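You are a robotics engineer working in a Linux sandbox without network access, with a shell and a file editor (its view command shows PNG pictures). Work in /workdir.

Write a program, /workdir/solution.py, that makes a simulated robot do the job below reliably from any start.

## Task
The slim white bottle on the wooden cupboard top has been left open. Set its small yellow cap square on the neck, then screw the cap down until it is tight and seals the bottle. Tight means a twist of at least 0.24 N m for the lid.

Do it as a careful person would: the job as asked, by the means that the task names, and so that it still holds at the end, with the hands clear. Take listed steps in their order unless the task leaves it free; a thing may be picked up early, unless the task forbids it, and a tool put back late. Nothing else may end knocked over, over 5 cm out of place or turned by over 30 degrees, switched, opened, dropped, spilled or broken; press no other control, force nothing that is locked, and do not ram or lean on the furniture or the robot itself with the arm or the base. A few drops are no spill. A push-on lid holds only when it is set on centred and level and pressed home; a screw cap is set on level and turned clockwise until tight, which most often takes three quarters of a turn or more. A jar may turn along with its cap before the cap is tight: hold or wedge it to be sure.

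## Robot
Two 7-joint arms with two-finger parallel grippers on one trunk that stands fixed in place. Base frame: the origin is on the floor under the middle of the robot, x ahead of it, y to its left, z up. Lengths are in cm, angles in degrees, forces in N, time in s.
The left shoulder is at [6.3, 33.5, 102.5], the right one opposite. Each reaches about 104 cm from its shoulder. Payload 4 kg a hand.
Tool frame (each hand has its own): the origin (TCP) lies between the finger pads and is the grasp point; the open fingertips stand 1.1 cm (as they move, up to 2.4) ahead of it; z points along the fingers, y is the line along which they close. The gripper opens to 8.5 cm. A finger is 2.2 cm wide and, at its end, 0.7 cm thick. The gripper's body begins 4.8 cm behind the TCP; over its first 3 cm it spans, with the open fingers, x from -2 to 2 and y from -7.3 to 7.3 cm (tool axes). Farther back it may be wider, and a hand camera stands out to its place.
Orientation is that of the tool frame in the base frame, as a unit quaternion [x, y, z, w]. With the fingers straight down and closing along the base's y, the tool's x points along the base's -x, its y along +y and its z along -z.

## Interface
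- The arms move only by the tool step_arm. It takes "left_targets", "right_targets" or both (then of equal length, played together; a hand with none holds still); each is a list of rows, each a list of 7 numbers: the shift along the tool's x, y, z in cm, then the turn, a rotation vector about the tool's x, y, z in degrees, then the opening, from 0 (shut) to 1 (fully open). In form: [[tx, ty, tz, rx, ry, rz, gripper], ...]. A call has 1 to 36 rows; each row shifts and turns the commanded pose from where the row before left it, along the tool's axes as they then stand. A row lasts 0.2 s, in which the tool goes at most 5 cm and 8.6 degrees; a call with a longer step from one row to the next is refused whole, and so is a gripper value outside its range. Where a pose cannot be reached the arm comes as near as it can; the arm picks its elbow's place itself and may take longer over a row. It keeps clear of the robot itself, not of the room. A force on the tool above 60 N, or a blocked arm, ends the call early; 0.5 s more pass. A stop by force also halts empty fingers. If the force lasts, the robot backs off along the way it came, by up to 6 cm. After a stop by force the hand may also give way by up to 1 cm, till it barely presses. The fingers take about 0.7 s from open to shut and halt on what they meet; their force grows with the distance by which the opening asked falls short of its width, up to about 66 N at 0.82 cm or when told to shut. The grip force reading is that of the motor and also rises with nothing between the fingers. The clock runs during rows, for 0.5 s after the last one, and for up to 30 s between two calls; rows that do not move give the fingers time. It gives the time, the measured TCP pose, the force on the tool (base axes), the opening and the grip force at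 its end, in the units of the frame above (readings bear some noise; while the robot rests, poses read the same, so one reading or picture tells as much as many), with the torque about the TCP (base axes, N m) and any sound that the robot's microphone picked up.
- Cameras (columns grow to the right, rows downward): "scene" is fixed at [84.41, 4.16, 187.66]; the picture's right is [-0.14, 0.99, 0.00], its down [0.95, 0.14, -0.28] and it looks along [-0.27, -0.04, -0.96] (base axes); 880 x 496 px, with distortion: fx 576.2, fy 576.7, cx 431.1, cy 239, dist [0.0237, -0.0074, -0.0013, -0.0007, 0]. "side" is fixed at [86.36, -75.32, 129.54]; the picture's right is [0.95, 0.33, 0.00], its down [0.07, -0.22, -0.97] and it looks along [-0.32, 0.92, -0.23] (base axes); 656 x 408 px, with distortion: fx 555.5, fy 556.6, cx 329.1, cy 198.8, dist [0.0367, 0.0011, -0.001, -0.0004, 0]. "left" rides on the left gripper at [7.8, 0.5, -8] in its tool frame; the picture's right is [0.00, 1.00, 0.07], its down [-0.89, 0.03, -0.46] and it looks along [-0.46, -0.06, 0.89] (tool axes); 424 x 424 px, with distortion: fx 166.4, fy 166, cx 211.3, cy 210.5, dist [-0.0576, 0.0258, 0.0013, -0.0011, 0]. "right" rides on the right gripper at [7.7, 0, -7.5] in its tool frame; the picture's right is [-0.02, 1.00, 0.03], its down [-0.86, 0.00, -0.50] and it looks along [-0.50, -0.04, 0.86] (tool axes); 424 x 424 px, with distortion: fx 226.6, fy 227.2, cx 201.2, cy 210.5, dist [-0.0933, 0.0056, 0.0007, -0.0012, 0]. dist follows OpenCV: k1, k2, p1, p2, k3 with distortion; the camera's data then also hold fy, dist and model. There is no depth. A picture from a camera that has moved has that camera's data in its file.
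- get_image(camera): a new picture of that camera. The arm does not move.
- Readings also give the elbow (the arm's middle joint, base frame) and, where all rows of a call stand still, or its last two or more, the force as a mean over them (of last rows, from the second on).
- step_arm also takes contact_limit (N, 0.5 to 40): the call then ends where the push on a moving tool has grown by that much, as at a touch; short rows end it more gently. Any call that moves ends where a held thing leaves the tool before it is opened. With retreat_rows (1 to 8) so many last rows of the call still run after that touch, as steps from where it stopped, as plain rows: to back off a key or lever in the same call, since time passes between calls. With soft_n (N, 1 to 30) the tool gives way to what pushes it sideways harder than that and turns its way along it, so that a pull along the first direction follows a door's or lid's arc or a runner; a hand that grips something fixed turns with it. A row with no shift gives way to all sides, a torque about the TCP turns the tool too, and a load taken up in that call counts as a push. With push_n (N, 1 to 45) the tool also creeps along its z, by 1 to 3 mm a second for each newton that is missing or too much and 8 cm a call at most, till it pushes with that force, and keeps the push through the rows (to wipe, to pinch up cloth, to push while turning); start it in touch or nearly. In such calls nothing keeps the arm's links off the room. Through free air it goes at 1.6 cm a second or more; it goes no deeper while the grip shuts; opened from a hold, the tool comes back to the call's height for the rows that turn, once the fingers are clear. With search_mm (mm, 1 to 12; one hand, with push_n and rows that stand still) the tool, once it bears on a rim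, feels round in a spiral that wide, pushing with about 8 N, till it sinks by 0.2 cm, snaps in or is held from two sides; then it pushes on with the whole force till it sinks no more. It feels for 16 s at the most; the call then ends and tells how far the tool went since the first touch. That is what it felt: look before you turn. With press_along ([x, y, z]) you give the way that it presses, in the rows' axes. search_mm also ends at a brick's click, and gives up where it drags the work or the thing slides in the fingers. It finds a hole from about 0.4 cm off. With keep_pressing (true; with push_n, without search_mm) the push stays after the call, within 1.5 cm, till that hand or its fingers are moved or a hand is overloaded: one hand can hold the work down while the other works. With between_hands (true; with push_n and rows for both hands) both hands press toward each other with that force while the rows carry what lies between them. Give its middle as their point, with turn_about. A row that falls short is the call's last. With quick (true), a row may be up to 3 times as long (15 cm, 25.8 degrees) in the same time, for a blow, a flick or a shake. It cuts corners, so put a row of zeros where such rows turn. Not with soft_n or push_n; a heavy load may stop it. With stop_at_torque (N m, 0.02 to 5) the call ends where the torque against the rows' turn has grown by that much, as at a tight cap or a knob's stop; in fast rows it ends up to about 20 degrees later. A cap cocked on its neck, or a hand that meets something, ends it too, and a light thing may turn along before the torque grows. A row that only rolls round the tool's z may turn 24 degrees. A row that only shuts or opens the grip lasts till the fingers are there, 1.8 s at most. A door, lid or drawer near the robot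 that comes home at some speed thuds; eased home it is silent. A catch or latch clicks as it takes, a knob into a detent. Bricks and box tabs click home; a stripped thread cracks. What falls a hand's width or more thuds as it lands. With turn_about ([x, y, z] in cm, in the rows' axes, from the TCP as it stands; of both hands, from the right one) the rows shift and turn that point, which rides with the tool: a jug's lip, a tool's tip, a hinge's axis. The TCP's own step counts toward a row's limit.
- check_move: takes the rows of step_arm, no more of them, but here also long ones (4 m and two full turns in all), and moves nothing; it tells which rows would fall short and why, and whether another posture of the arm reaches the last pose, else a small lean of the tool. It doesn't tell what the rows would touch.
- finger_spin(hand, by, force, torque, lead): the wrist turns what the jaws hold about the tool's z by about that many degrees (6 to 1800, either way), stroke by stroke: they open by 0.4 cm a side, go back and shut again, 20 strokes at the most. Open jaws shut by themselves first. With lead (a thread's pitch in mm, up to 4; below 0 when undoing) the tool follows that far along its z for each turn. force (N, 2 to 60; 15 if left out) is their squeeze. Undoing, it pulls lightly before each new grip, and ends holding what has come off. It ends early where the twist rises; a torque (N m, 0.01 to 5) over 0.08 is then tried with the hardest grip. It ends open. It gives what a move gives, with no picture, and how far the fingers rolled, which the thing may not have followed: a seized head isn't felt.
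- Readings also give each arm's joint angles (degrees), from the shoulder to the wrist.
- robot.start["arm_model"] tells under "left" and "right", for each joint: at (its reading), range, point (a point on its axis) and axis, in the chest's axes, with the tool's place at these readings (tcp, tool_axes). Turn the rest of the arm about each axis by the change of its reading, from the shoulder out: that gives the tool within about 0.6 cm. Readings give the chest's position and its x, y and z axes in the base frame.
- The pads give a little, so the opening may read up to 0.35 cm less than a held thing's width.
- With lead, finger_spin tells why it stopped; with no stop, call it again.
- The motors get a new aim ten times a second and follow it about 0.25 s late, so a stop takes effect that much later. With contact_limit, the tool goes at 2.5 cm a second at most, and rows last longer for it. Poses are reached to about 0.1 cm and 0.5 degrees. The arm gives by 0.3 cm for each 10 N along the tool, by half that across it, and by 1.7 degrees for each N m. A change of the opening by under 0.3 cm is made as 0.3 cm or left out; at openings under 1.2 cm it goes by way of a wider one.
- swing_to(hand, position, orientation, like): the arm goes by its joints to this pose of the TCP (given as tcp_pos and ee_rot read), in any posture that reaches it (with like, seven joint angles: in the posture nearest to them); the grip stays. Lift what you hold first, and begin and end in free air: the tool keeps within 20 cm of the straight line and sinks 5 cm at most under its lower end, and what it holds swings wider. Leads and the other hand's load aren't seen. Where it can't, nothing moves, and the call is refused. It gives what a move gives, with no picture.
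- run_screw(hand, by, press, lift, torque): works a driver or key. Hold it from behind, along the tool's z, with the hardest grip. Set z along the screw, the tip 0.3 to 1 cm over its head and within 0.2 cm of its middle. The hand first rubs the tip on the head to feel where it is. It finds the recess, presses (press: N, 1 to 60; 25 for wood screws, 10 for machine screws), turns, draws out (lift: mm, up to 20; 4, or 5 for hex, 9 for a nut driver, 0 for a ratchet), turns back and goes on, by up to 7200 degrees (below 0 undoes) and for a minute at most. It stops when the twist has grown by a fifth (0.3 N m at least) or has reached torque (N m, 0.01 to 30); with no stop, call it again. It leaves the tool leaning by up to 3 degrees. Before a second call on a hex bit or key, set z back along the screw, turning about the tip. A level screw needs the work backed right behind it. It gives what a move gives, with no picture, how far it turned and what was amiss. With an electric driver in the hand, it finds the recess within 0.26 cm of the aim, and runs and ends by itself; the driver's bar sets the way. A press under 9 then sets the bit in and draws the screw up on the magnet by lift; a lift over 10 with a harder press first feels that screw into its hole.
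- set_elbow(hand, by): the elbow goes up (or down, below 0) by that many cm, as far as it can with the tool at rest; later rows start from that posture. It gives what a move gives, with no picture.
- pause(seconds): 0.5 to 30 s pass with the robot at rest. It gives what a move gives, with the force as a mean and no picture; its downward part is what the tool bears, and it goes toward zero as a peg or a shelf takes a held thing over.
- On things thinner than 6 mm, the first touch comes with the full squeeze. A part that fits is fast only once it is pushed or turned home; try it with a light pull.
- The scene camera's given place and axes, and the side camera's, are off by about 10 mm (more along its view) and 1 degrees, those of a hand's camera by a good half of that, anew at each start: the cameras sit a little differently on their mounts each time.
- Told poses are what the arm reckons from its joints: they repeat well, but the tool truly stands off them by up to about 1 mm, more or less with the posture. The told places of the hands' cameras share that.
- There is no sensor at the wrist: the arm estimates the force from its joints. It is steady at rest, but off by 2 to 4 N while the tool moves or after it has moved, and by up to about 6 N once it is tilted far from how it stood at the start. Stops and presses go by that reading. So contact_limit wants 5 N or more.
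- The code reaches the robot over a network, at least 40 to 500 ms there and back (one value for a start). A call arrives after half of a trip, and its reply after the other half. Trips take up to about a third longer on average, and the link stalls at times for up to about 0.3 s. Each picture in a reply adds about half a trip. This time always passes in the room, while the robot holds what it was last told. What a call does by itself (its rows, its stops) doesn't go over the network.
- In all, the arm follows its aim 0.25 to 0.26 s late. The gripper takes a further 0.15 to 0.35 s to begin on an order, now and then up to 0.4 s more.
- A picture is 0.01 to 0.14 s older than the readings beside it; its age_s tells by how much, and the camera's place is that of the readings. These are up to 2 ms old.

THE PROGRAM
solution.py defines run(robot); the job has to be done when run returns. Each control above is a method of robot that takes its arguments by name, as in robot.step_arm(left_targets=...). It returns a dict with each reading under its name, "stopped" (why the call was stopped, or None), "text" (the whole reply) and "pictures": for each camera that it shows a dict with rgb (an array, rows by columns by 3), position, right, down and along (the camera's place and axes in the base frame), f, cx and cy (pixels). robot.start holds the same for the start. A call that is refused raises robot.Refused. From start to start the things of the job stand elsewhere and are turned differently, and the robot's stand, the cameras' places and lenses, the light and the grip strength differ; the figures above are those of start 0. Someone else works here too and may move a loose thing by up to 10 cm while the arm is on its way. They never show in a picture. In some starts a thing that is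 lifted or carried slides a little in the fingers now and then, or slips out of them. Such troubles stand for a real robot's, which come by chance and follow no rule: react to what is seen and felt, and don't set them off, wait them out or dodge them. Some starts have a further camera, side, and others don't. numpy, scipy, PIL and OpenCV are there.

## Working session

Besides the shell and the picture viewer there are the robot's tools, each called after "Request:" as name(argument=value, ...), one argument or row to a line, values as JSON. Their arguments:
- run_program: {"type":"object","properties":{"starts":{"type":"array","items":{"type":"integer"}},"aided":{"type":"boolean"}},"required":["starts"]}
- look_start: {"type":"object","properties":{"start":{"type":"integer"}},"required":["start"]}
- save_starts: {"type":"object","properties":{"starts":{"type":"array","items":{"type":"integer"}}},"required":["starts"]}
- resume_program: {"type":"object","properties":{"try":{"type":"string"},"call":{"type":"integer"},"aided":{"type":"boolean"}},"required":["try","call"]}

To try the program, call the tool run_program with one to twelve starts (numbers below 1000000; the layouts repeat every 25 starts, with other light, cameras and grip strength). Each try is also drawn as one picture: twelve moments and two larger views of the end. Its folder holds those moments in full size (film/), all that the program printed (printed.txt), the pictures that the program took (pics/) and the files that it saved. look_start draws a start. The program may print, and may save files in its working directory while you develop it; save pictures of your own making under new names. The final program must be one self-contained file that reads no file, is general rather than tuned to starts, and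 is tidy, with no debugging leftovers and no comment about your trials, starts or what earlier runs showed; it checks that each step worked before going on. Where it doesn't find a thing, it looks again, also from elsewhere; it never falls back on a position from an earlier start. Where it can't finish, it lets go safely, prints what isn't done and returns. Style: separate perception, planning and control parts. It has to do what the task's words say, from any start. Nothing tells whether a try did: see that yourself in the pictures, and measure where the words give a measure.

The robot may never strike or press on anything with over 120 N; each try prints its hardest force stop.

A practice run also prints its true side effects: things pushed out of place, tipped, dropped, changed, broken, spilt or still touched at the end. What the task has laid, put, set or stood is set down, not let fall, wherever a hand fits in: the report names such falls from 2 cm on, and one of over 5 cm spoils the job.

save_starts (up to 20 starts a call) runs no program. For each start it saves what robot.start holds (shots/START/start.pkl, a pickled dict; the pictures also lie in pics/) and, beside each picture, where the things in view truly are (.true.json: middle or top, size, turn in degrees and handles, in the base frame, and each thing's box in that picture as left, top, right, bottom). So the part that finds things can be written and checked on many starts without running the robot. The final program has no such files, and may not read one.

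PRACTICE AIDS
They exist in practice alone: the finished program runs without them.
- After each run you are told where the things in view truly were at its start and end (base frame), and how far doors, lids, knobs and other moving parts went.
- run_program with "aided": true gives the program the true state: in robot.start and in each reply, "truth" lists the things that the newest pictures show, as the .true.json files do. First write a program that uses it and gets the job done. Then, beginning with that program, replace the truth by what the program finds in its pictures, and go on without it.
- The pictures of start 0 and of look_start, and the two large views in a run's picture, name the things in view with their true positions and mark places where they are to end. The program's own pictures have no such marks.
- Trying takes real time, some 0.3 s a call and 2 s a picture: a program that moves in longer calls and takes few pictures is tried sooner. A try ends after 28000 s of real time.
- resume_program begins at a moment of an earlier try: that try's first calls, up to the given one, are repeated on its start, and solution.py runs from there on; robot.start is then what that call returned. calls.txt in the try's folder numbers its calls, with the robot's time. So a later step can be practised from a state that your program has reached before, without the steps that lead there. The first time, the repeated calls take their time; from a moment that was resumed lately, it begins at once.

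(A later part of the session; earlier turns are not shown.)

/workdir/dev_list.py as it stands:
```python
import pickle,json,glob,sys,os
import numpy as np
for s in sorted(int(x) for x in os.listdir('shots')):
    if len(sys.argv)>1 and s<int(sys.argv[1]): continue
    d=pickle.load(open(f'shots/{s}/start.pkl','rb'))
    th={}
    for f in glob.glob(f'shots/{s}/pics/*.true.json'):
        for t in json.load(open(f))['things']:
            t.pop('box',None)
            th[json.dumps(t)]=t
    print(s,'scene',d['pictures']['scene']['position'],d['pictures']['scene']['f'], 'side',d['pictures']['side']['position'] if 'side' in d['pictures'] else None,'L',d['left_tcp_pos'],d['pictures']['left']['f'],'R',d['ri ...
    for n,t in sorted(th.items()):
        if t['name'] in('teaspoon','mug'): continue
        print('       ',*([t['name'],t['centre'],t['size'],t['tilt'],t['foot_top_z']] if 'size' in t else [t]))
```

View /tmp/m6.png

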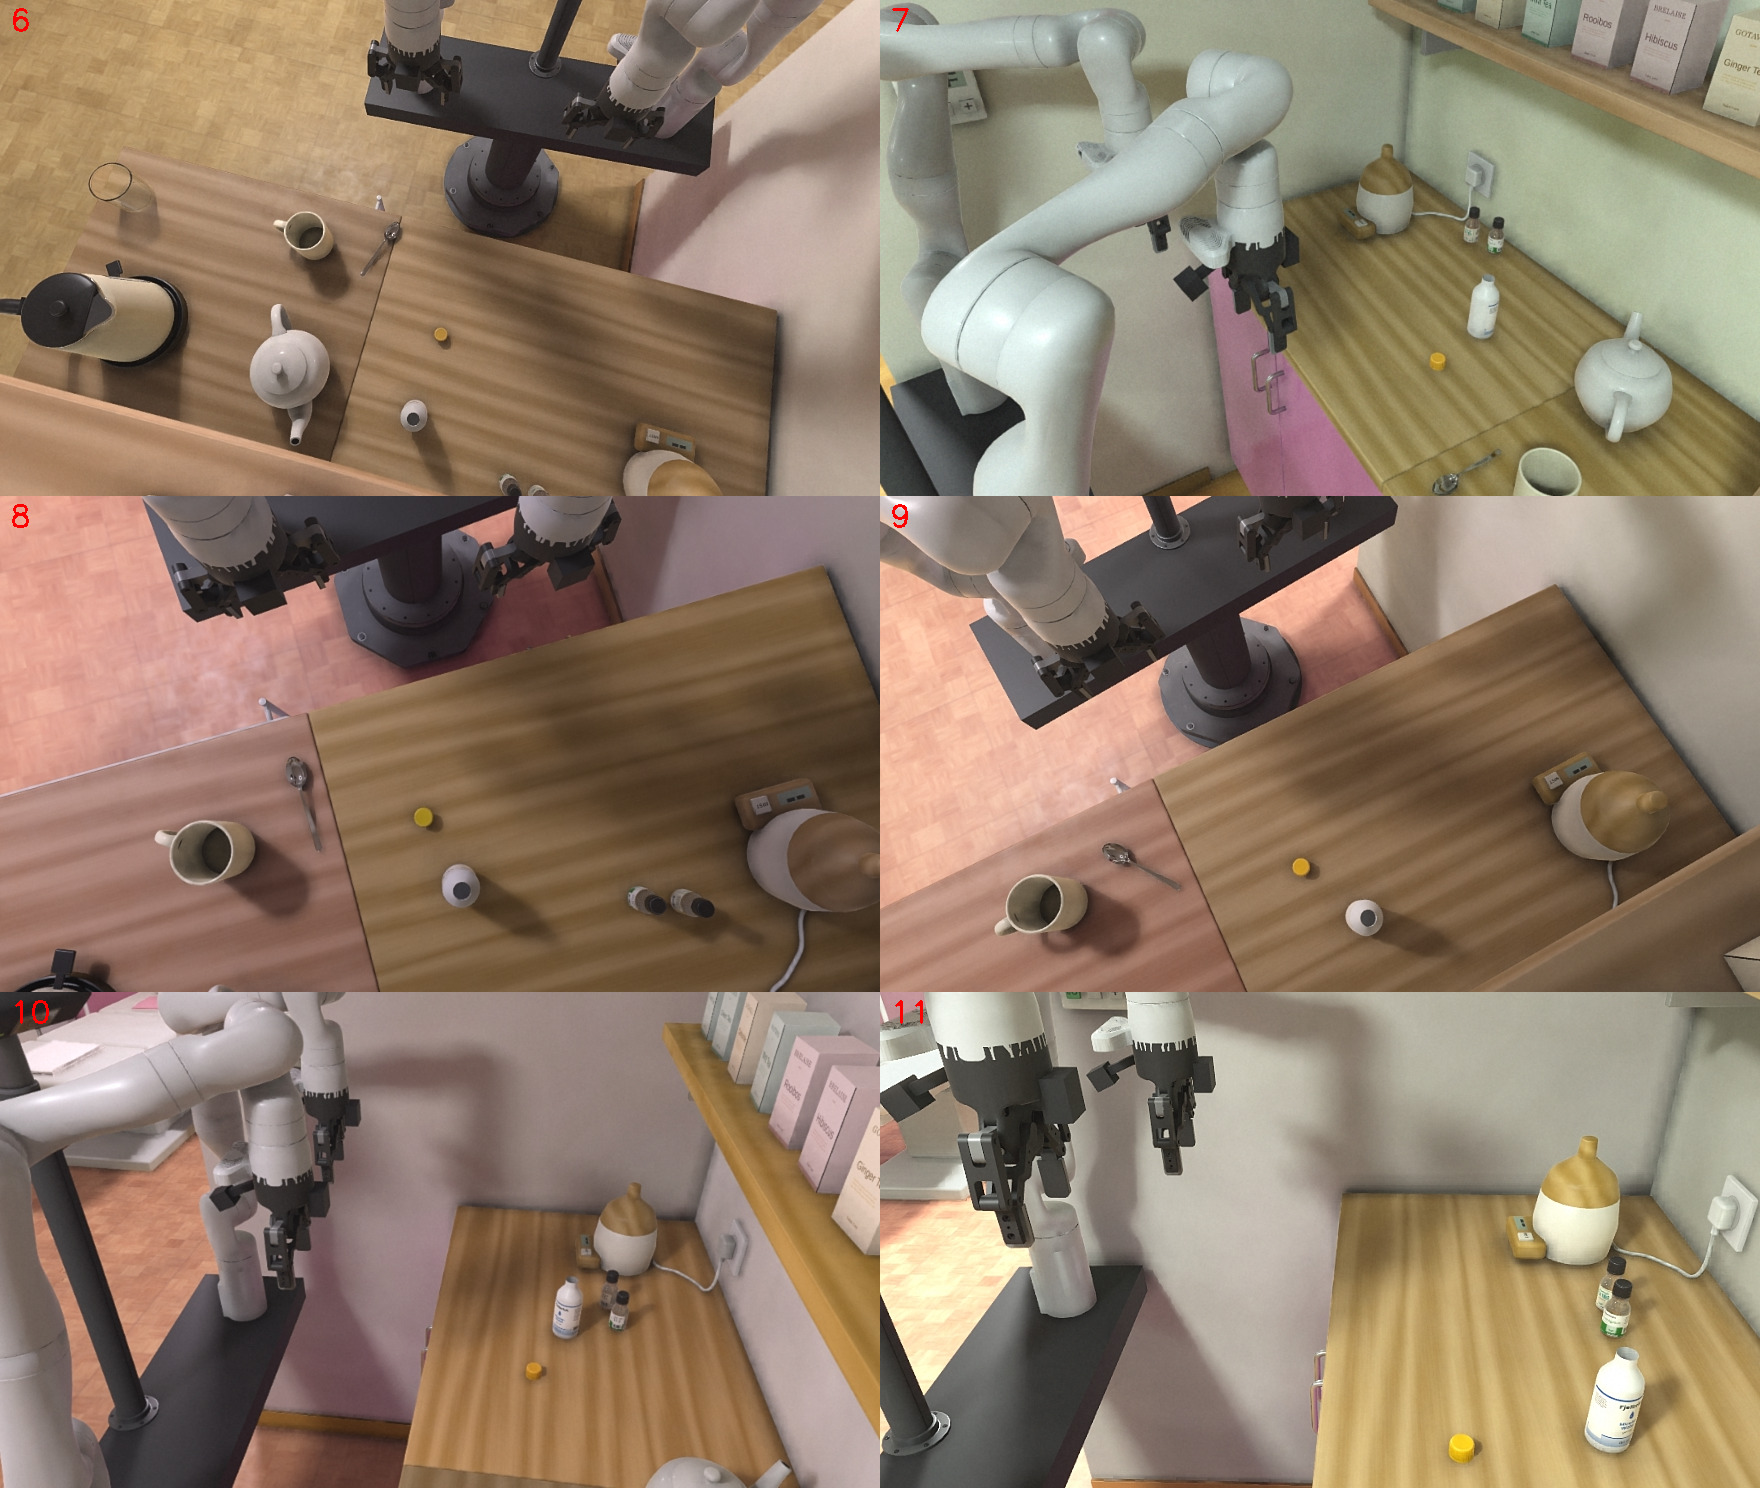

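View /tmp/m12.png

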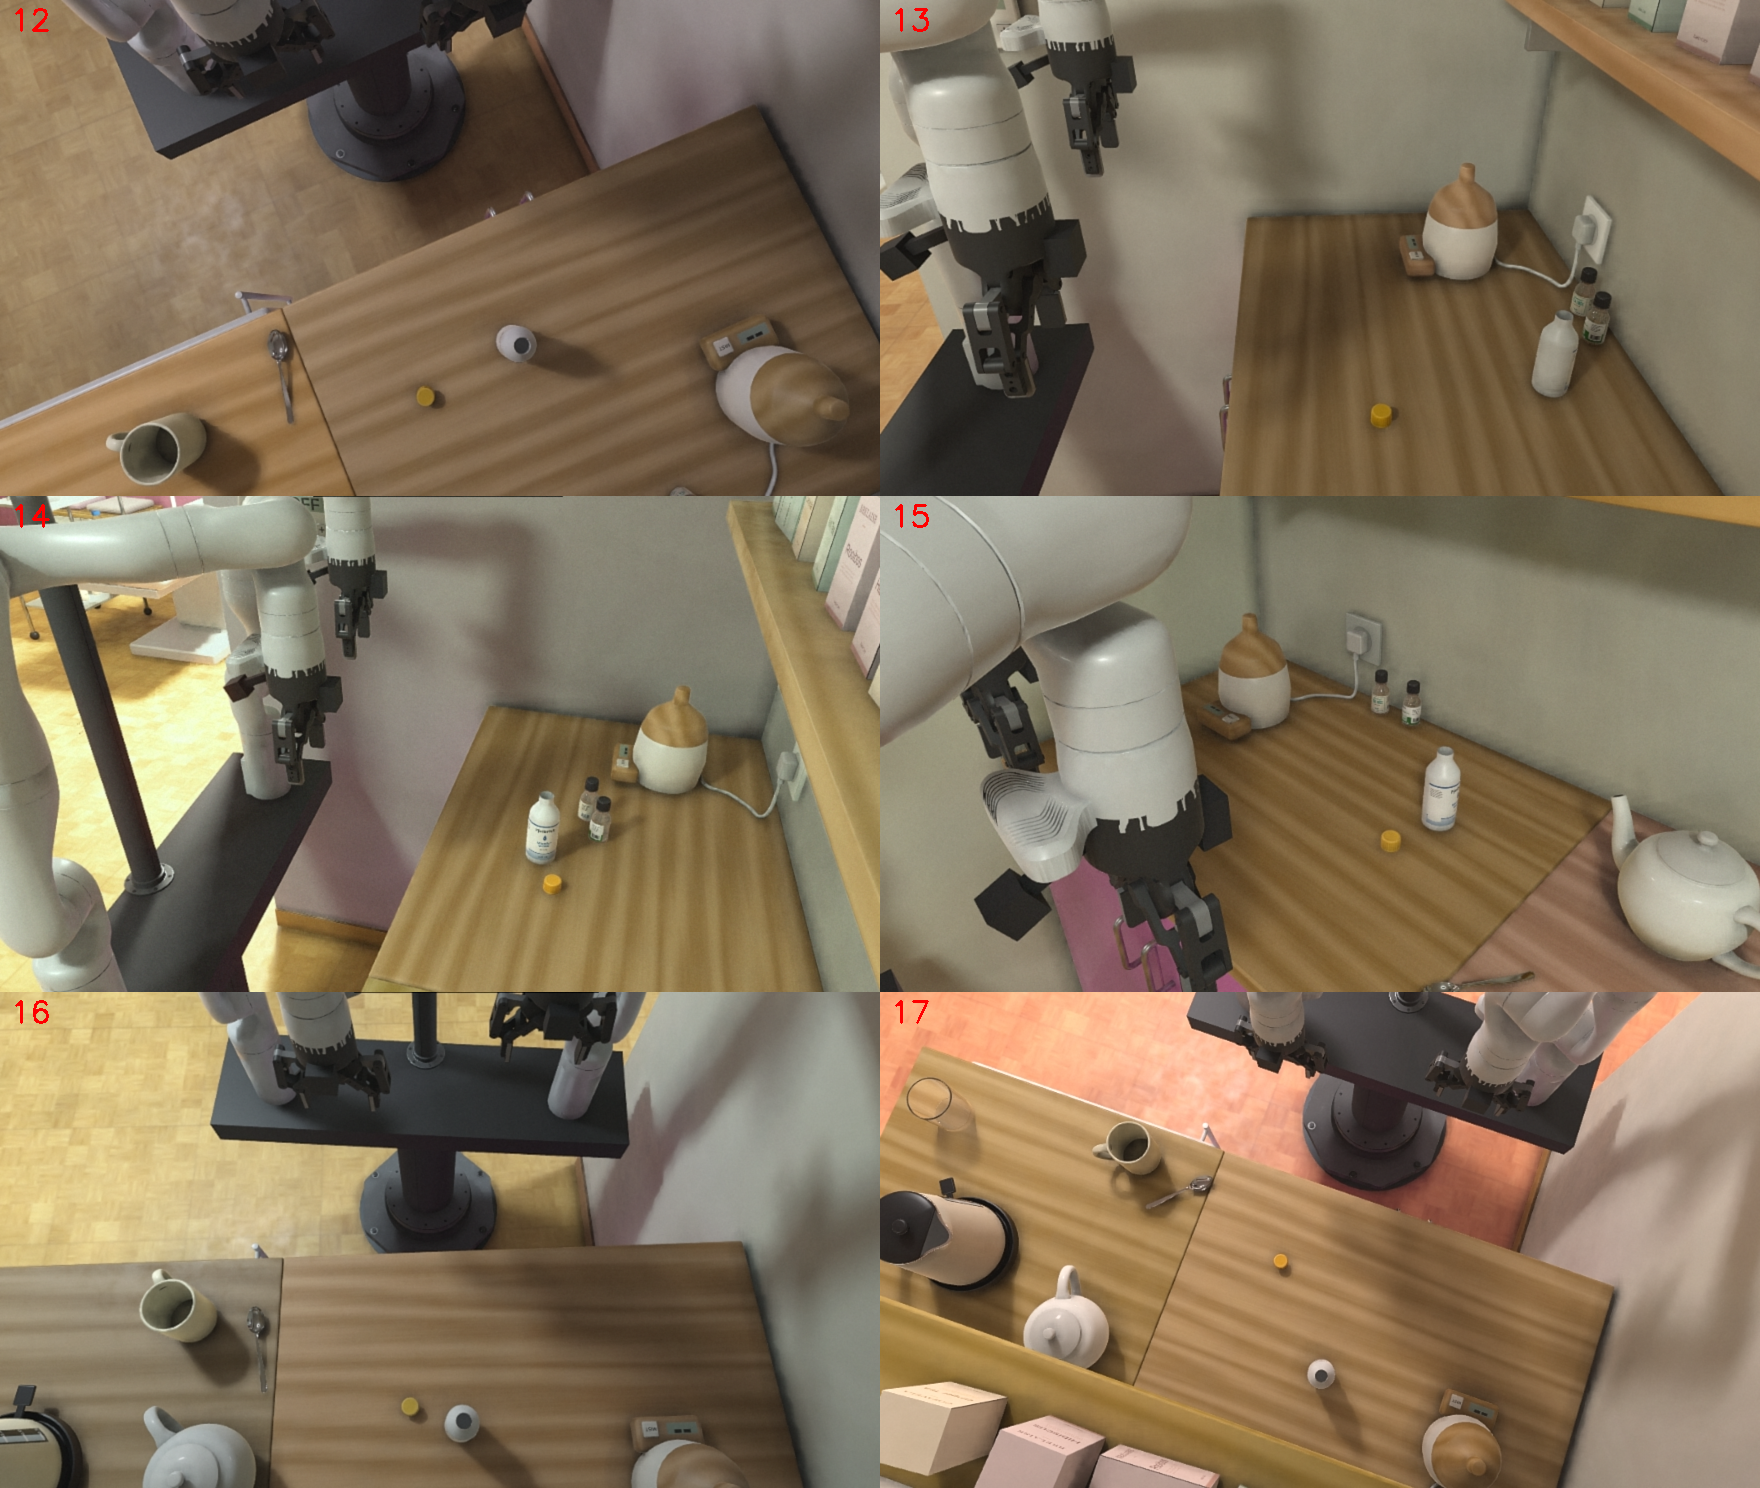

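Request:
save_starts(
  starts=[20,21,22,23,24,25,26,27,28,29,30,31,32,33,34,35,36,37,38,39],
)

```text
shots/20: start.pkl, pics/000_scene.true.json, pics/000_right.true.json, pics/000_left.true.json, pics/000_side.true.json
shots/21: start.pkl, pics/000_scene.true.json, pics/000_right.true.json, pics/000_left.true.json, pics/000_side.true.json
shots/22: start.pkl, pics/000_scene.true.json, pics/000_right.true.json, pics/000_left.true.json, pics/000_side.true.json
shots/23: start.pkl, pics/000_scene.true.json, pics/000_right.true.json, pics/000_left.true.json, pics/000_side.true.json
shots/24: start.pkl, pics/000_scene.true.json, pics/000_right.true.json, pics/000_left.true.json, pics/000_side.true.json
shots/25: start.pkl, pics/000_scene.true.json, pics/000_right.true.json, pics/000_left.true.json, pics/000_side.true.json
shots/26: start.pkl, pics/000_scene.true.json, pics/000_right.true.json, pics/000_left.true.json, pics/000_side.true.json
shots/27: start.pkl, pics/000_scene.true.json, pics/000_right.true.json, pics/000_left.true.json, pics/000_side.true.json
shots/28: start.pkl, pics/000_scene.true.json, pics/000_right.true.json, pics/000_left.true.json, pics/000_side.true.json
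shots/29: start.pkl, pics/000_scene.true.json, pics/000_right.true.json, pics/000_left.true.json, pics/000_side.true.json
shots/30: start.pkl, pics/000_scene.true.json, pics/000_right.true.json, pics/000_left.true.json, pics/000_side.true.json
shots/31: start.pkl, pics/000_scene.true.json, pics/000_right.true.json, pics/000_left.true.json, pics/000_side.true.json
shots/32: start.pkl, pics/000_scene.true.json, pics/000_right.true.json, pics/000_left.true.json, pics/000_side.true.json
shots/33: start.pkl, pics/000_scene.true.json, pics/000_right.true.json, pics/000_left.true.json, pics/000_side.true.json
shots/34: start.pkl, pics/000_scene.true.json, pics/000_right.true.json, pics/000_left.true.json, pics/000_side.true.json
shots/35: start.pkl, pics/000_scene.true.json, pics/000_right.true.json, pics/000_left.true.json, pics/000_side.true.json
shots/36: start.pkl, pics/000_scene.true.json, pics/000_right.true.json, pics/000_left.true.json, pics/000_side.true.json
shots/37: start.pkl, pics/000_scene.true.json, pics/000_right.true.json, pics/000_left.true.json, pics/000_side.true.json
shots/38: start.pkl, pics/000_scene.true.json, pics/000_right.true.json, pics/000_left.true.json, pics/000_side.true.json
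shots/39: start.pkl, pics/000_scene.true.json, pics/000_right.true.json, pics/000_left.true.json, pics/000_side.true.json
```

```bash
cd /workdir; python3 dev_list.py 20 | grep -v conditioner | cut -c1-130; cat shots/5/pics/000_scene.true.json
```

```text
20 scene [ 105.01 -102.63  188.1 ] 671.2 side [ 23.88 -76.28 167.21] L [42.23, 18.02, 115.86] 171.6 R [36.54, -8.76, 115.89] 182.9
        lid [69.2, 4.6, 92.4] [2.8, 2.8, 1.8] 0 [91.5, 93.3]
        micellar water bottle [59.5, 5.4, 98.1] [4.8, 4.8, 13.3] 0 [91.5, 104.8]
21 scene [ 86.45 -55.82 150.68] 677.9 side [ 14.36 -48.33 150.79] L [31.71, 20.22, 121.74] 181.4 R [35.02, -13.97, 122.3] 168.4
        micellar water bottle [72.4, 7.3, 97.4] [4.8, 4.8, 13.3] 0 [90.7, 104.0]
22 scene [   1.66 -104.82  196.86] 677.9 side [  41.59 -156.79  226.46] L [35.73, 11.66, 114.94] 182.6 R [34.4, -15.15, 118.3] 162
        lid [67.1, -7.0, 91.4] [2.8, 2.8, 1.8] 0 [90.5, 92.3]
        micellar water bottle [68.0, 2.8, 97.2] [4.8, 4.8, 13.3] 0 [90.5, 103.8]
23 scene [ 16.05 -49.01 153.06] 671.2 side [ 14.35  43.89 152.99] L [33.99, 16.09, 117.86] 167.0 R [33.77, -16.51, 118.99] 156.4
        micellar water bottle [88.6, 8.2, 97.6] [4.8, 4.8, 13.3] 0 [90.9, 104.2]
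24 scene [ 65.52   2.24 183.32] 637.1 side [ 86.92 -55.69 128.93] L [41.77, 19.14, 115.69] 201.3 R [35.56, -12.28, 115.62] 195.3
        lid [75.7, 27.2, 98.7] [2.4, 2.4, 1.8] 0 [97.8, 99.6]
        lid [75.8, 21.2, 98.7] [2.4, 2.4, 1.8] 0 [97.8, 99.6]
        micellar water bottle [63.4, 2.3, 97.9] [4.8, 4.8, 13.3] 0 [91.2, 104.5]
        oil dropper bottle [75.7, 27.2, 95.2] [3.2, 3.2, 8.0] 0 [91.2, 99.2]
        oil dropper bottle [75.8, 21.2, 95.2] [3.2, 3.2, 8.0] 0 [91.2, 99.2]
25 scene [ 87.16  -9.03 183.72] 543.8 side [ 70.36 -75.   136.82] L [36.6, 8.92, 115.54] 169.5 R [41.59, -19.67, 115.54] 161.9
        lid [75.5, -13.3, 92.0] [2.8, 2.8, 1.8] 0 [91.1, 92.9]
        micellar water bottle [87.6, -4.3, 97.8] [4.8, 4.8, 13.3] 0 [91.1, 104.4]
26 scene [ 69.89 -85.52 167.43] 664.6 side [  84.38 -161.04  214.19] L [40.67, 21.43, 115.5] 192.3 R [41.16, -20.5, 115.52] 172.6
        lid [71.6, -1.7, 92.0] [2.8, 2.8, 1.8] 0 [91.1, 92.9]
        micellar water bottle [60.0, 2.9, 97.8] [4.8, 4.8, 13.3] 0 [91.1, 104.4]
27 scene [  61.16 -115.9   197.11] 651.5 side [ -51.78 -116.18  226.03] L [34.8, 14.28, 121.87] 157.4 R [35.86, -11.15, 115.03] 17
        micellar water bottle [67.0, 5.4, 97.3] [4.8, 4.8, 13.3] 0 [90.6, 103.9]
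28 scene [ 32.21 -76.08 132.7 ] 684.7 side [ -37.9  -117.46  153.22] L [37.09, 6.22, 120.27] 190.4 R [37.09, -27.22, 119.65] 195.8
        micellar water bottle [56.9, -15.5, 97.7] [4.8, 4.8, 13.3] 0 [91.0, 104.3]
29 scene [ 82.81  -6.39 214.28] 684.7 side [ 35.35 -65.1  135.98] L [35.43, 12.8, 115.98] 175.3 R [33.43, -17.29, 118.75] 160.0
        micellar water bottle [71.8, -2.4, 98.2] [4.8, 4.8, 13.3] 0 [91.6, 104.9]
30 scene [ 84.89 -18.11 184.05] 523.5 side [ 87.31 -78.06 129.18] L [36.42, 9.43, 114.61] 165.2 R [36.65, -27.81, 119.87] 167.3
        micellar water bottle [84.3, -19.4, 96.9] [4.8, 4.8, 13.3] 0 [90.2, 103.5]
31 scene [ -4.56 -70.02 180.93] 664.6 side [ 91.1  -18.19 186.26] L [36.26, 10.04, 115.07] 249.1 R [36.07, -28.48, 120.44] 188.7
        micellar water bottle [89.9, -15.8, 97.3] [4.8, 4.8, 13.3] 0 [90.7, 104.0]
32 scene [ 82.71 -19.17 222.36] 671.2 side [ 66.65 -89.13 128.27] L [37.07, 6.16, 119.8] 143.2 R [34.84, -30.11, 117.71] 170.0
        micellar water bottle [86.0, -21.0, 96.9] [4.8, 4.8, 13.3] 0 [90.3, 103.6]
33 scene [  7.48 -47.05 157.02] 698.5 side [  -5.82 -115.52  200.36] L [37.16, 5.51, 116.17] 173.0 R [29.6, -23.25, 123.99] 169.2
        lid [66.1, -19.1, 92.7] [2.8, 2.8, 1.8] 0 [91.8, 93.6]
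        micellar water bottle [76.2, -17.6, 98.4] [4.8, 4.8, 13.3] 0 [91.8, 105.1]
34 scene [ 58.66 -75.84 150.75] 691.5 side [ -7.4  -76.18 168.82] L [37.02, 6.64, 114.43] 164.5 R [37.66, -26.35, 117.75] 178.5
        lid [72.2, -15.4, 90.9] [2.8, 2.8, 1.8] 0 [90.0, 91.8]
        micellar water bottle [83.5, -11.7, 96.7] [4.8, 4.8, 13.3] 0 [90.0, 103.3]
35 scene [ 38.24 -52.98 154.8 ] 658.0 side [  61.01 -116.59  200.66] L [40.82, 21.24, 115.11] 152.4 R [42.73, -16.94, 115.12] 162.
        lid [71.1, -1.5, 91.6] [2.8, 2.8, 1.8] 0 [90.7, 92.5]
        micellar water bottle [77.8, 10.6, 97.4] [4.8, 4.8, 13.3] 0 [90.7, 104.0]
36 scene [ 14.69 -55.32 160.93] 671.2 side [  60.13 -140.55  196.78] L [36.86, 7.6, 115.27] 183.1 R [28.8, -24.22, 124.96] 172.8
        micellar water bottle [87.5, -18.7, 97.5] [4.8, 4.8, 13.3] 0 [90.9, 104.2]
37 scene [ 72.07 -95.51 166.95] 677.9 side [ 19.63 -55.82 149.47] L [35.62, 12.17, 114.69] 157.3 R [32.66, -18.58, 119.7] 163.6
        micellar water bottle [73.5, -3.8, 96.9] [4.8, 4.8, 13.3] 0 [90.3, 103.6]
38 scene [ 51.56 -59.51 158.69] 671.2 side [  -6.11 -100.14  201.84] L [34.09, 15.82, 122.03] 186.1 R [36.16, -10.25, 115.65] 165.
        lid [67.9, -0.4, 92.2] [2.8, 2.8, 1.8] 0 [91.3, 93.1]
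        micellar water bottle [92.3, 4.5, 97.9] [4.8, 4.8, 13.3] 0 [91.3, 104.6]
39 scene [ 62.22   4.61 180.93] 651.5 side [ 60.58 -69.67 141.3 ] L [35.62, 12.16, 115.78] 199.6 R [39.66, -23.24, 115.79] 191.5
        lid [70.3, -8.4, 92.3] [2.8, 2.8, 1.8] 0 [91.4, 93.2]
        lid [76.1, 10.7, 98.8] [2.4, 2.4, 1.8] 0 [97.9, 99.7]
        micellar water bottle [68.2, -1.0, 98.0] [4.8, 4.8, 13.3] 0 [91.4, 104.7]
{"time_s": 0.0, "things": [{"name": "micellar water bottle", "centre": [84.3, -19.4, 96.9], "size": [4.8, 4.8, 13.3], "yaw": -2.0, "tilt": 0, "foot_top_z": [90.2, 103.5], "box": [502, 281, 531, 346]}, {"name": "teaspoon", "centre": [62.5, -38.1, 90.9], "size": [14.0, 2.9, 1.4], "yaw": 139.0, "tilt": 0, "foot_top_z": [90.2, 91.6], "handles": [[64.0, -39.3, 90.9]], "box": [480, 453, 572, 470]}]}
```

```bash
cd /workdir; mkdir -p dev; cat > dev/common.py <<'E'
import pickle,json,glob,os,cv2,numpy as np
def load(s):
    d=pickle.load(open(f'/workdir/shots/{s}/start.pkl','rb'))
    th=[]
    for f in glob.glob(f'/workdir/shots/{s}/pics/*.true.json'):
        th+=json.load(open(f))['things']
    return d,th
def project(p,X):
    X=np.asarray(X,float); R=np.array([p['right'],p['down'],p['along']])
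    c=(X-p['position'])@R.T
    x=c[...,0]/c[...,2];y=c[...,1]/c[...,2]
    k1,k2,p1,p2,k3=p['dist'];r=x*x+y*y;g=1+k1*r+k2*r*r+k3*r**3
    return np.stack([p['f']*(x*g+2*p1*x*y+p2*(r+2*x*x))+p['cx'],p['fy']*(y*g+p1*(r+2*y*y)+2*p2*x*y)+p['cy']],-1)
def ortho(p,z,x0=40,x1=110,y0=-45,y1=55,res=.25):
    xs=np.arange(x1,x0,-res);ys=np.arange(y1,y0,-res)
    X,Y=np.meshgrid(xs,ys,indexing='ij')
    uv=project(p,np.stack([X,Y,X*0+z],-1)).astype(np.float32)
    return cv2.remap(p['rgb'],uv[...,0],uv[...,1],cv2.INTER_LINEAR)
def grid(ims,n):
    ims=list(ims)
    while len(ims)%n: ims.append(ims[0]*0)
    return np.vstack([np.hstack(ims[i:i+n]) for i in range(0,len(ims),n)])
E
cd dev; python3 -c "
from common import *
ims=[]
for s in range(25):
    best=None
    for ss in (s,s+25):
        if ss>=40: continue
        d,th=load(ss)
        for c in ('scene','side'):
            p=d['pictures'].get(c)
            if p is None: continue
            sc=-p['along'][2]-np.linalg.norm(p['position']-[75,0,91])/300
            if best is None or sc>best[0]: best=(sc,p,ss)
    z=[t for t in th if t['name'].startswith('mic')][0]['foot_top_z'][0]
    im=ortho(best[1],z)[...,::-1].copy()
    for x in range(50,110,10): cv2.line(im,(0,(110-x)*4),(8,(110-x)*4),(0,255,0)); cv2.putText(im,str(x),(10,(110-x)*4+4),0,.35,(0,255,0))
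    for y in range(-40,55,10): cv2.putText(im,str(y),((55-y)*4-8,275),0,.35,(0,255,0))
    cv2.putText(im,str(best[2]),(350,20),0,.7,(0,0,255),2)
    ims.append(im)
cv2.imwrite('/tmp/o.png',grid(ims,5))
"
```

```text
(no output)
```

View /tmp/o.png

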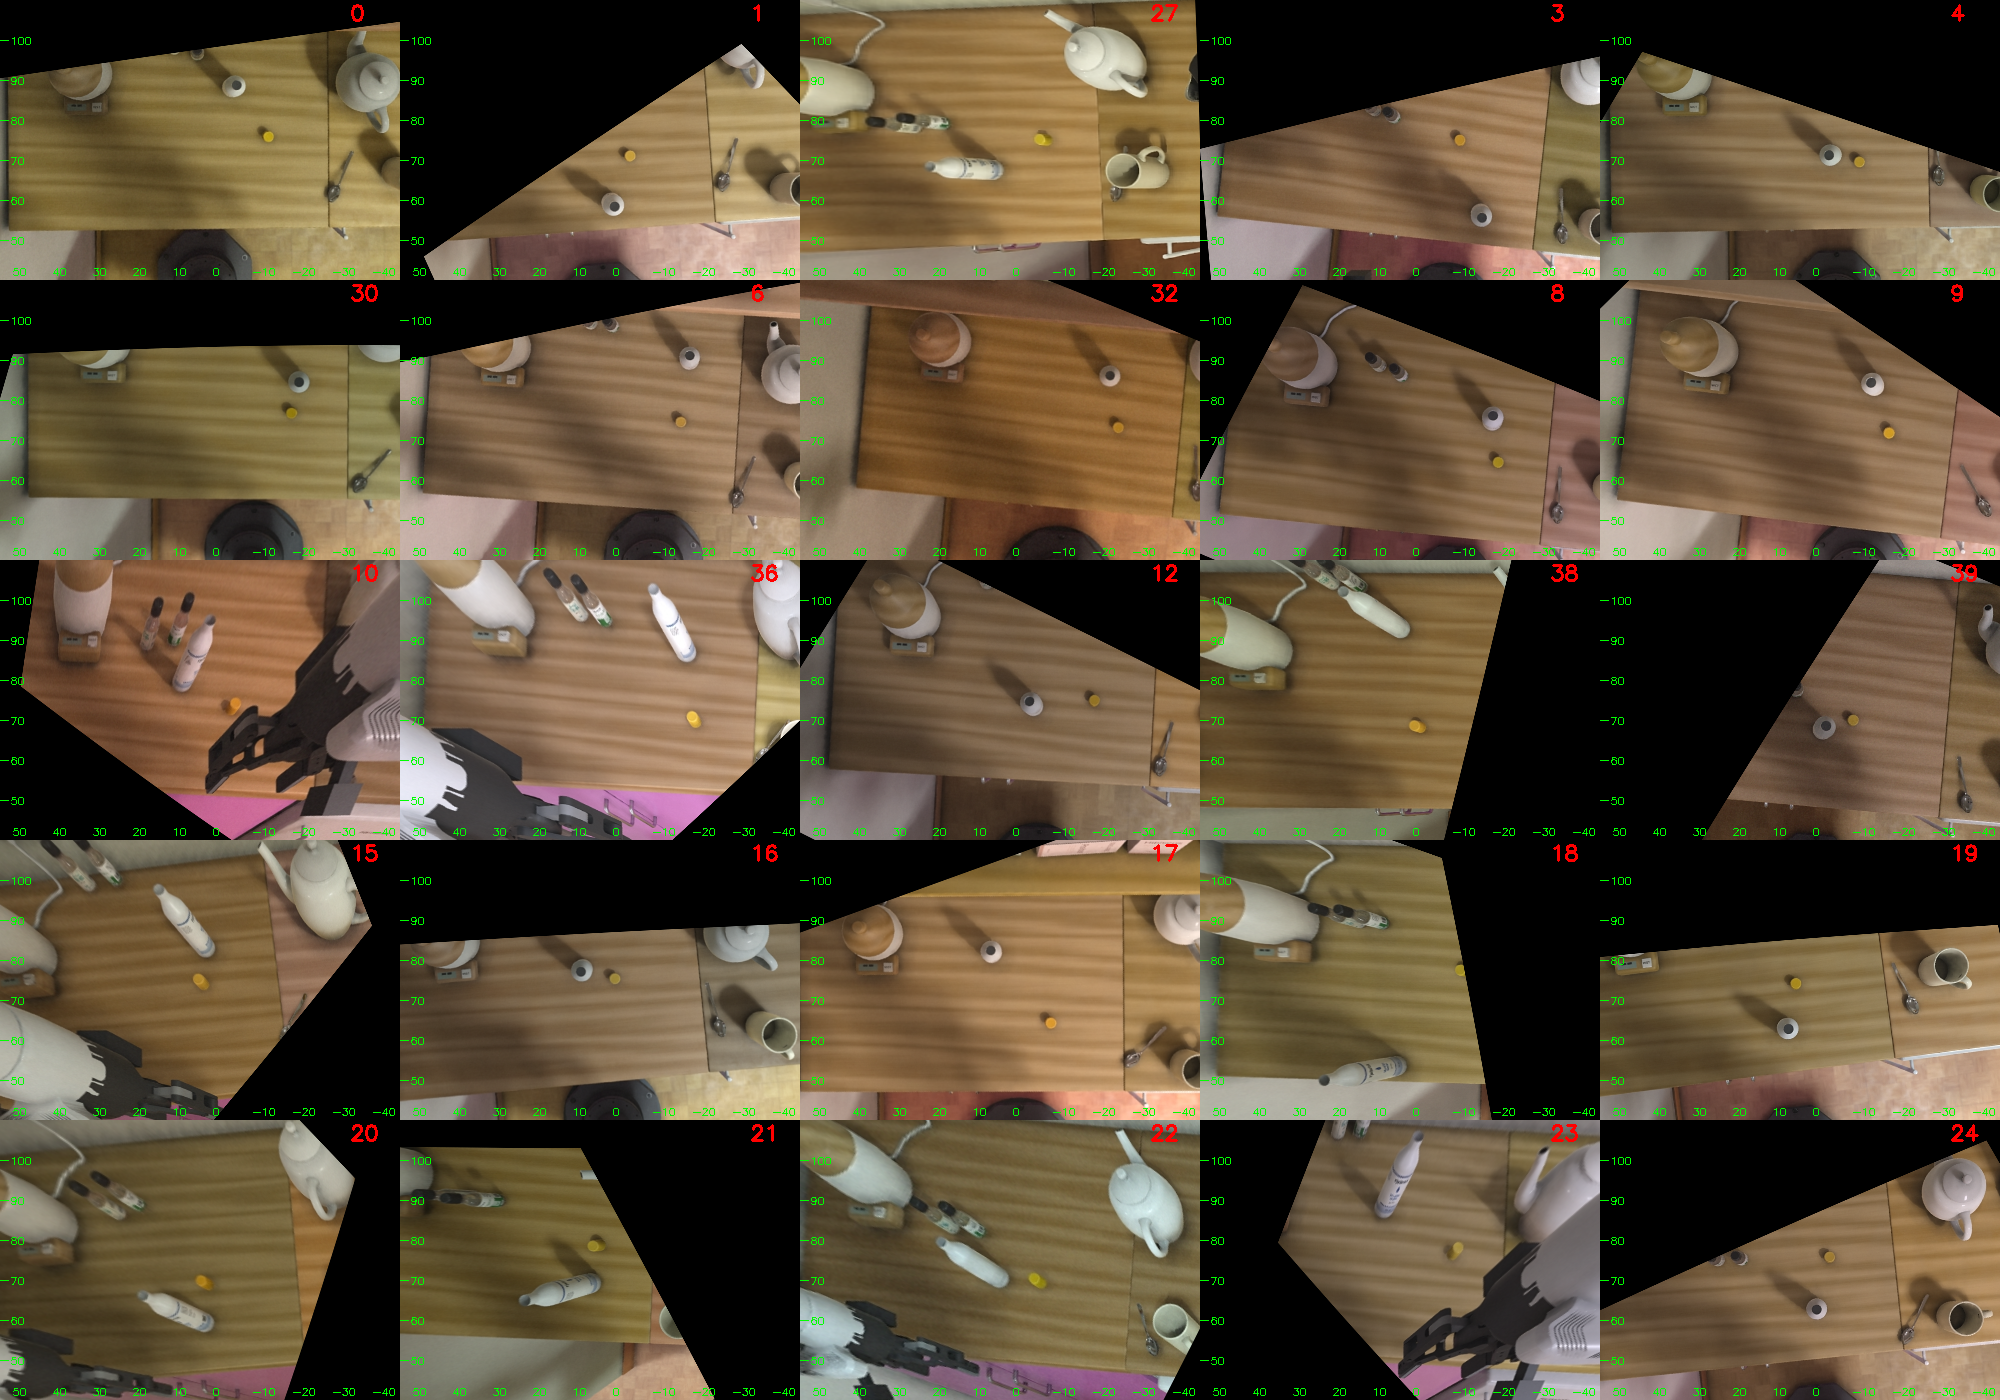

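```bash
cd /workdir/dev; python3 -c "
from common import *
from scipy.spatial.transform import Rotation as Rot
outs=[]
for s,c,h in ((28,'scene','left'),(11,'scene','left'),(28,'scene','right'),(8,'side','right'),(29,'side','left')):
    d,th=load(s);p=d['pictures'][c]
    t=np.array(d[h+'_tcp_pos'])
    res=.05
    xs=np.arange(-13,9,res);zs=np.arange(24,-4,-res)
    Z,X=np.meshgrid(zs,xs,indexing='ij')
    uv=project(p,t+np.stack([X,X*0,Z],-1)).astype(np.float32)
    im=cv2.remap(p['rgb'],uv[...,0],uv[...,1],cv2.INTER_CUBIC)[...,::-1].copy()
    im=(255*(im/255.)**.6).astype(np.uint8)
    for x in range(-12,9,2): cv2.putText(im,str(-x),(int((x+13)/res)-5,555),0,.35,(0,255,0))
    for z in range(-2,24,2):
        cv2.putText(im,str(-z),(0,int((24-z)/res)+3),0,.35,(0,255,0))
        for x in range(-12,9,2): cv2.circle(im,(int((x+13)/res),int((24-z)/res)),1,(0,255,0),-1)
    outs.append(im)
cv2.imwrite('/tmp/o.png',grid(outs[:4],4))
"
```

```text
(no output)
```

View /tmp/o.png

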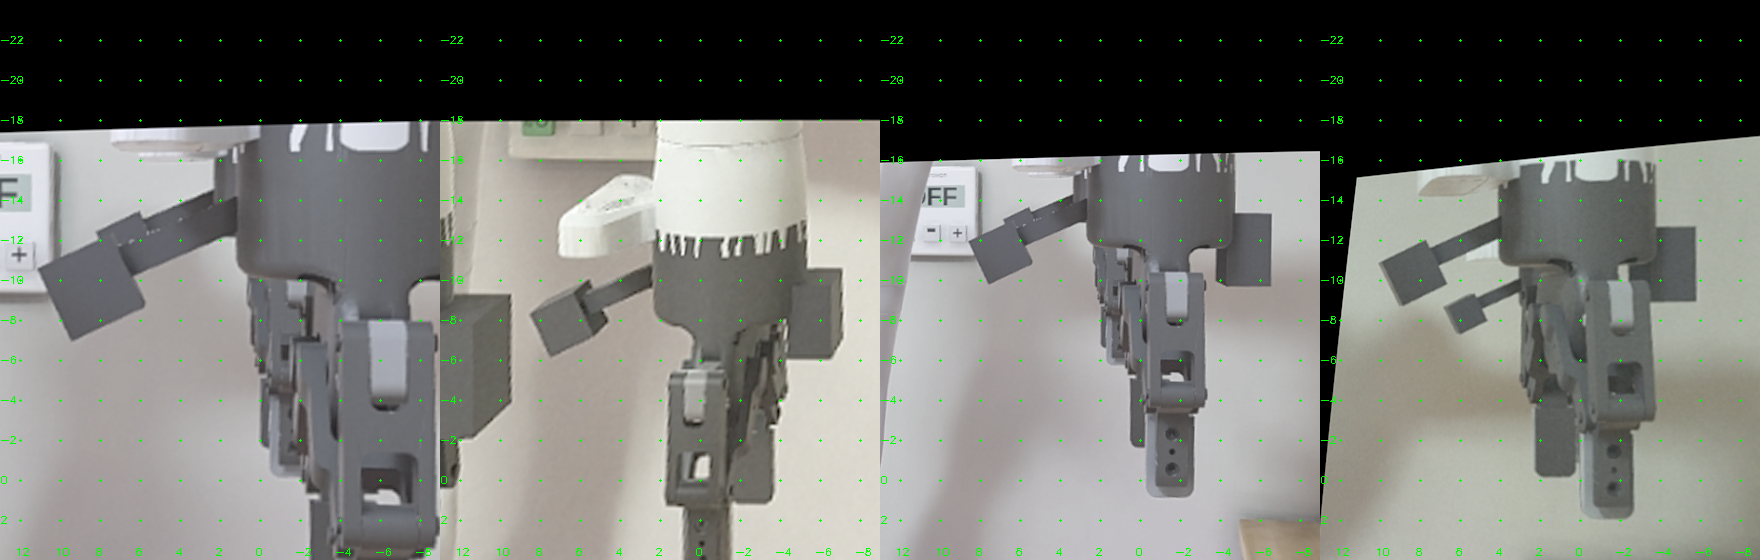

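```bash
cd /workdir/dev; python3 -c "
from common import *
from scipy.spatial.transform import Rotation as Rot
outs=[]
for s,h in ((0,'right'),(1,'left'),(2,'right'),(3,'left'),(11,'left'),(12,'right')):
    d,th=load(s);p=d['pictures'][h]
    t=np.array(d[h+'_tcp_pos']);R=Rot.from_quat(d[h+'_ee_rot']).as_matrix()
    print(s,h,(p['position']-t)@R,p['along']@R)
    k=3
    im=cv2.resize(p['rgb'][200:340,60:360,::-1],None,fx=k,fy=k,interpolation=cv2.INTER_CUBIC)
    w=d[h+'_grip_width']/2
    for sg in(-1,1):
        P=np.array([[x,sg*y,z] for x in(-1.1,1.1) for y in(w,w+.7) for z in(-2.65,1.1)])
        uv=(project(p,t+P@R.T)-[60,200]+.5)*k-.5
        for q in uv: cv2.circle(im,tuple(np.round(q).astype(int).tolist()),2,(0,0,255),-1)
    outs.append(im)
cv2.imwrite('/tmp/o.png',grid(outs,2))
for s in range(25):
    d,th=load(s); print(s,{t['name'][:4]:t['centre'][:2] for t in th if t['name'] in('mug','teaspoon','micellar water bottle')})
"
```

```text
0 right [ 7.67  0.02 -7.48] [-0.5022 -0.0383  0.8639]
1 left [ 8.42452314  0.36       -7.74686452] [-0.43590213  0.0316      0.8993736 ]
2 right [ 8.34384659  0.42670385 -7.66670385] [-0.35804736  0.05508215  0.93211785]
3 left [ 7.99        0.18477962 -7.61038478] [-0.4153     -0.06678566  0.90723539]
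11 left [ 8.17        0.53429892 -7.8510843 ] [-0.4331      0.01220258  0.9012774 ]
12 right [ 7.77 -0.34 -7.71] [-0.4297 -0.0169  0.9028]
0 {'mice': [87.6, -4.3], 'teas': [65.6, -31.9], 'mug': [65.2, -46.9]}
1 {'mice': [60.0, 2.9], 'teas': [69.5, -26.4], 'mug': [64.4, -42.0]}
2 {'mice': [67.0, 5.4], 'teas': [66.4, -25.9], 'mug': [68.0, -35.2]}
3 {'mice': [56.9, -15.5], 'teas': [56.1, -35.9], 'mug': [54.4, -45.6]}
4 {'mice': [71.8, -2.4], 'teas': [71.3, -28.8], 'mug': [64.3, -42.1]}
5 {'mice': [84.3, -19.4], 'teas': [62.5, -38.1]}
6 {'mice': [89.9, -15.8], 'teas': [59.2, -30.1], 'mug': [60.4, -45.7]}
7 {'mice': [86.0, -21.0], 'teas': [62.1, -42.7]}
8 {'mice': [76.2, -17.6], 'teas': [58.2, -34.1], 'mug': [59.0, -47.6]}
9 {'mice': [83.5, -11.7], 'teas': [58.5, -36.4], 'mug': [56.6, -51.0]}
10 {'mice': [77.8, 10.6], 'teas': [56.9, -28.3]}
11 {'mice': [87.5, -18.7]}
12 {'mice': [73.5, -3.8], 'teas': [63.5, -36.7]}
13 {'mice': [92.3, 4.5], 'teas': [61.1, -27.3], 'mug': [65.8, -36.6]}
14 {'mice': [68.2, -1.0], 'teas': [54.1, -35.3], 'mug': [54.4, -50.5]}
15 {'mice': [84.3, 4.1], 'teas': [66.4, -18.1], 'mug': [66.6, -38.1]}
16 {'mice': [78.2, 10.4], 'teas': [67.8, -22.3], 'mug': [62.0, -34.8]}
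17 {'mice': [81.1, 9.2], 'teas': [57.8, -28.1], 'mug': [54.2, -39.4]}
18 {'mice': [54.3, 6.0], 'teas': [65.7, -29.8], 'mug': [63.5, -39.7]}
19 {'mice': [63.5, 8.9], 'teas': [73.1, -20.4]}
20 {'mice': [59.5, 5.4], 'teas': [58.8, -27.2], 'mug': [64.4, -37.1]}
21 {'mice': [72.4, 7.3], 'mug': [65.5, -21.2]}
22 {'mice': [68.0, 2.8], 'teas': [55.6, -33.3], 'mug': [51.4, -45.6]}
23 {'mice': [88.6, 8.2], 'teas': [58.6, -25.2], 'mug': [55.4, -36.5]}
24 {'mice': [63.4, 2.3], 'teas': [60.5, -22.7], 'mug': [61.4, -33.4]}
```

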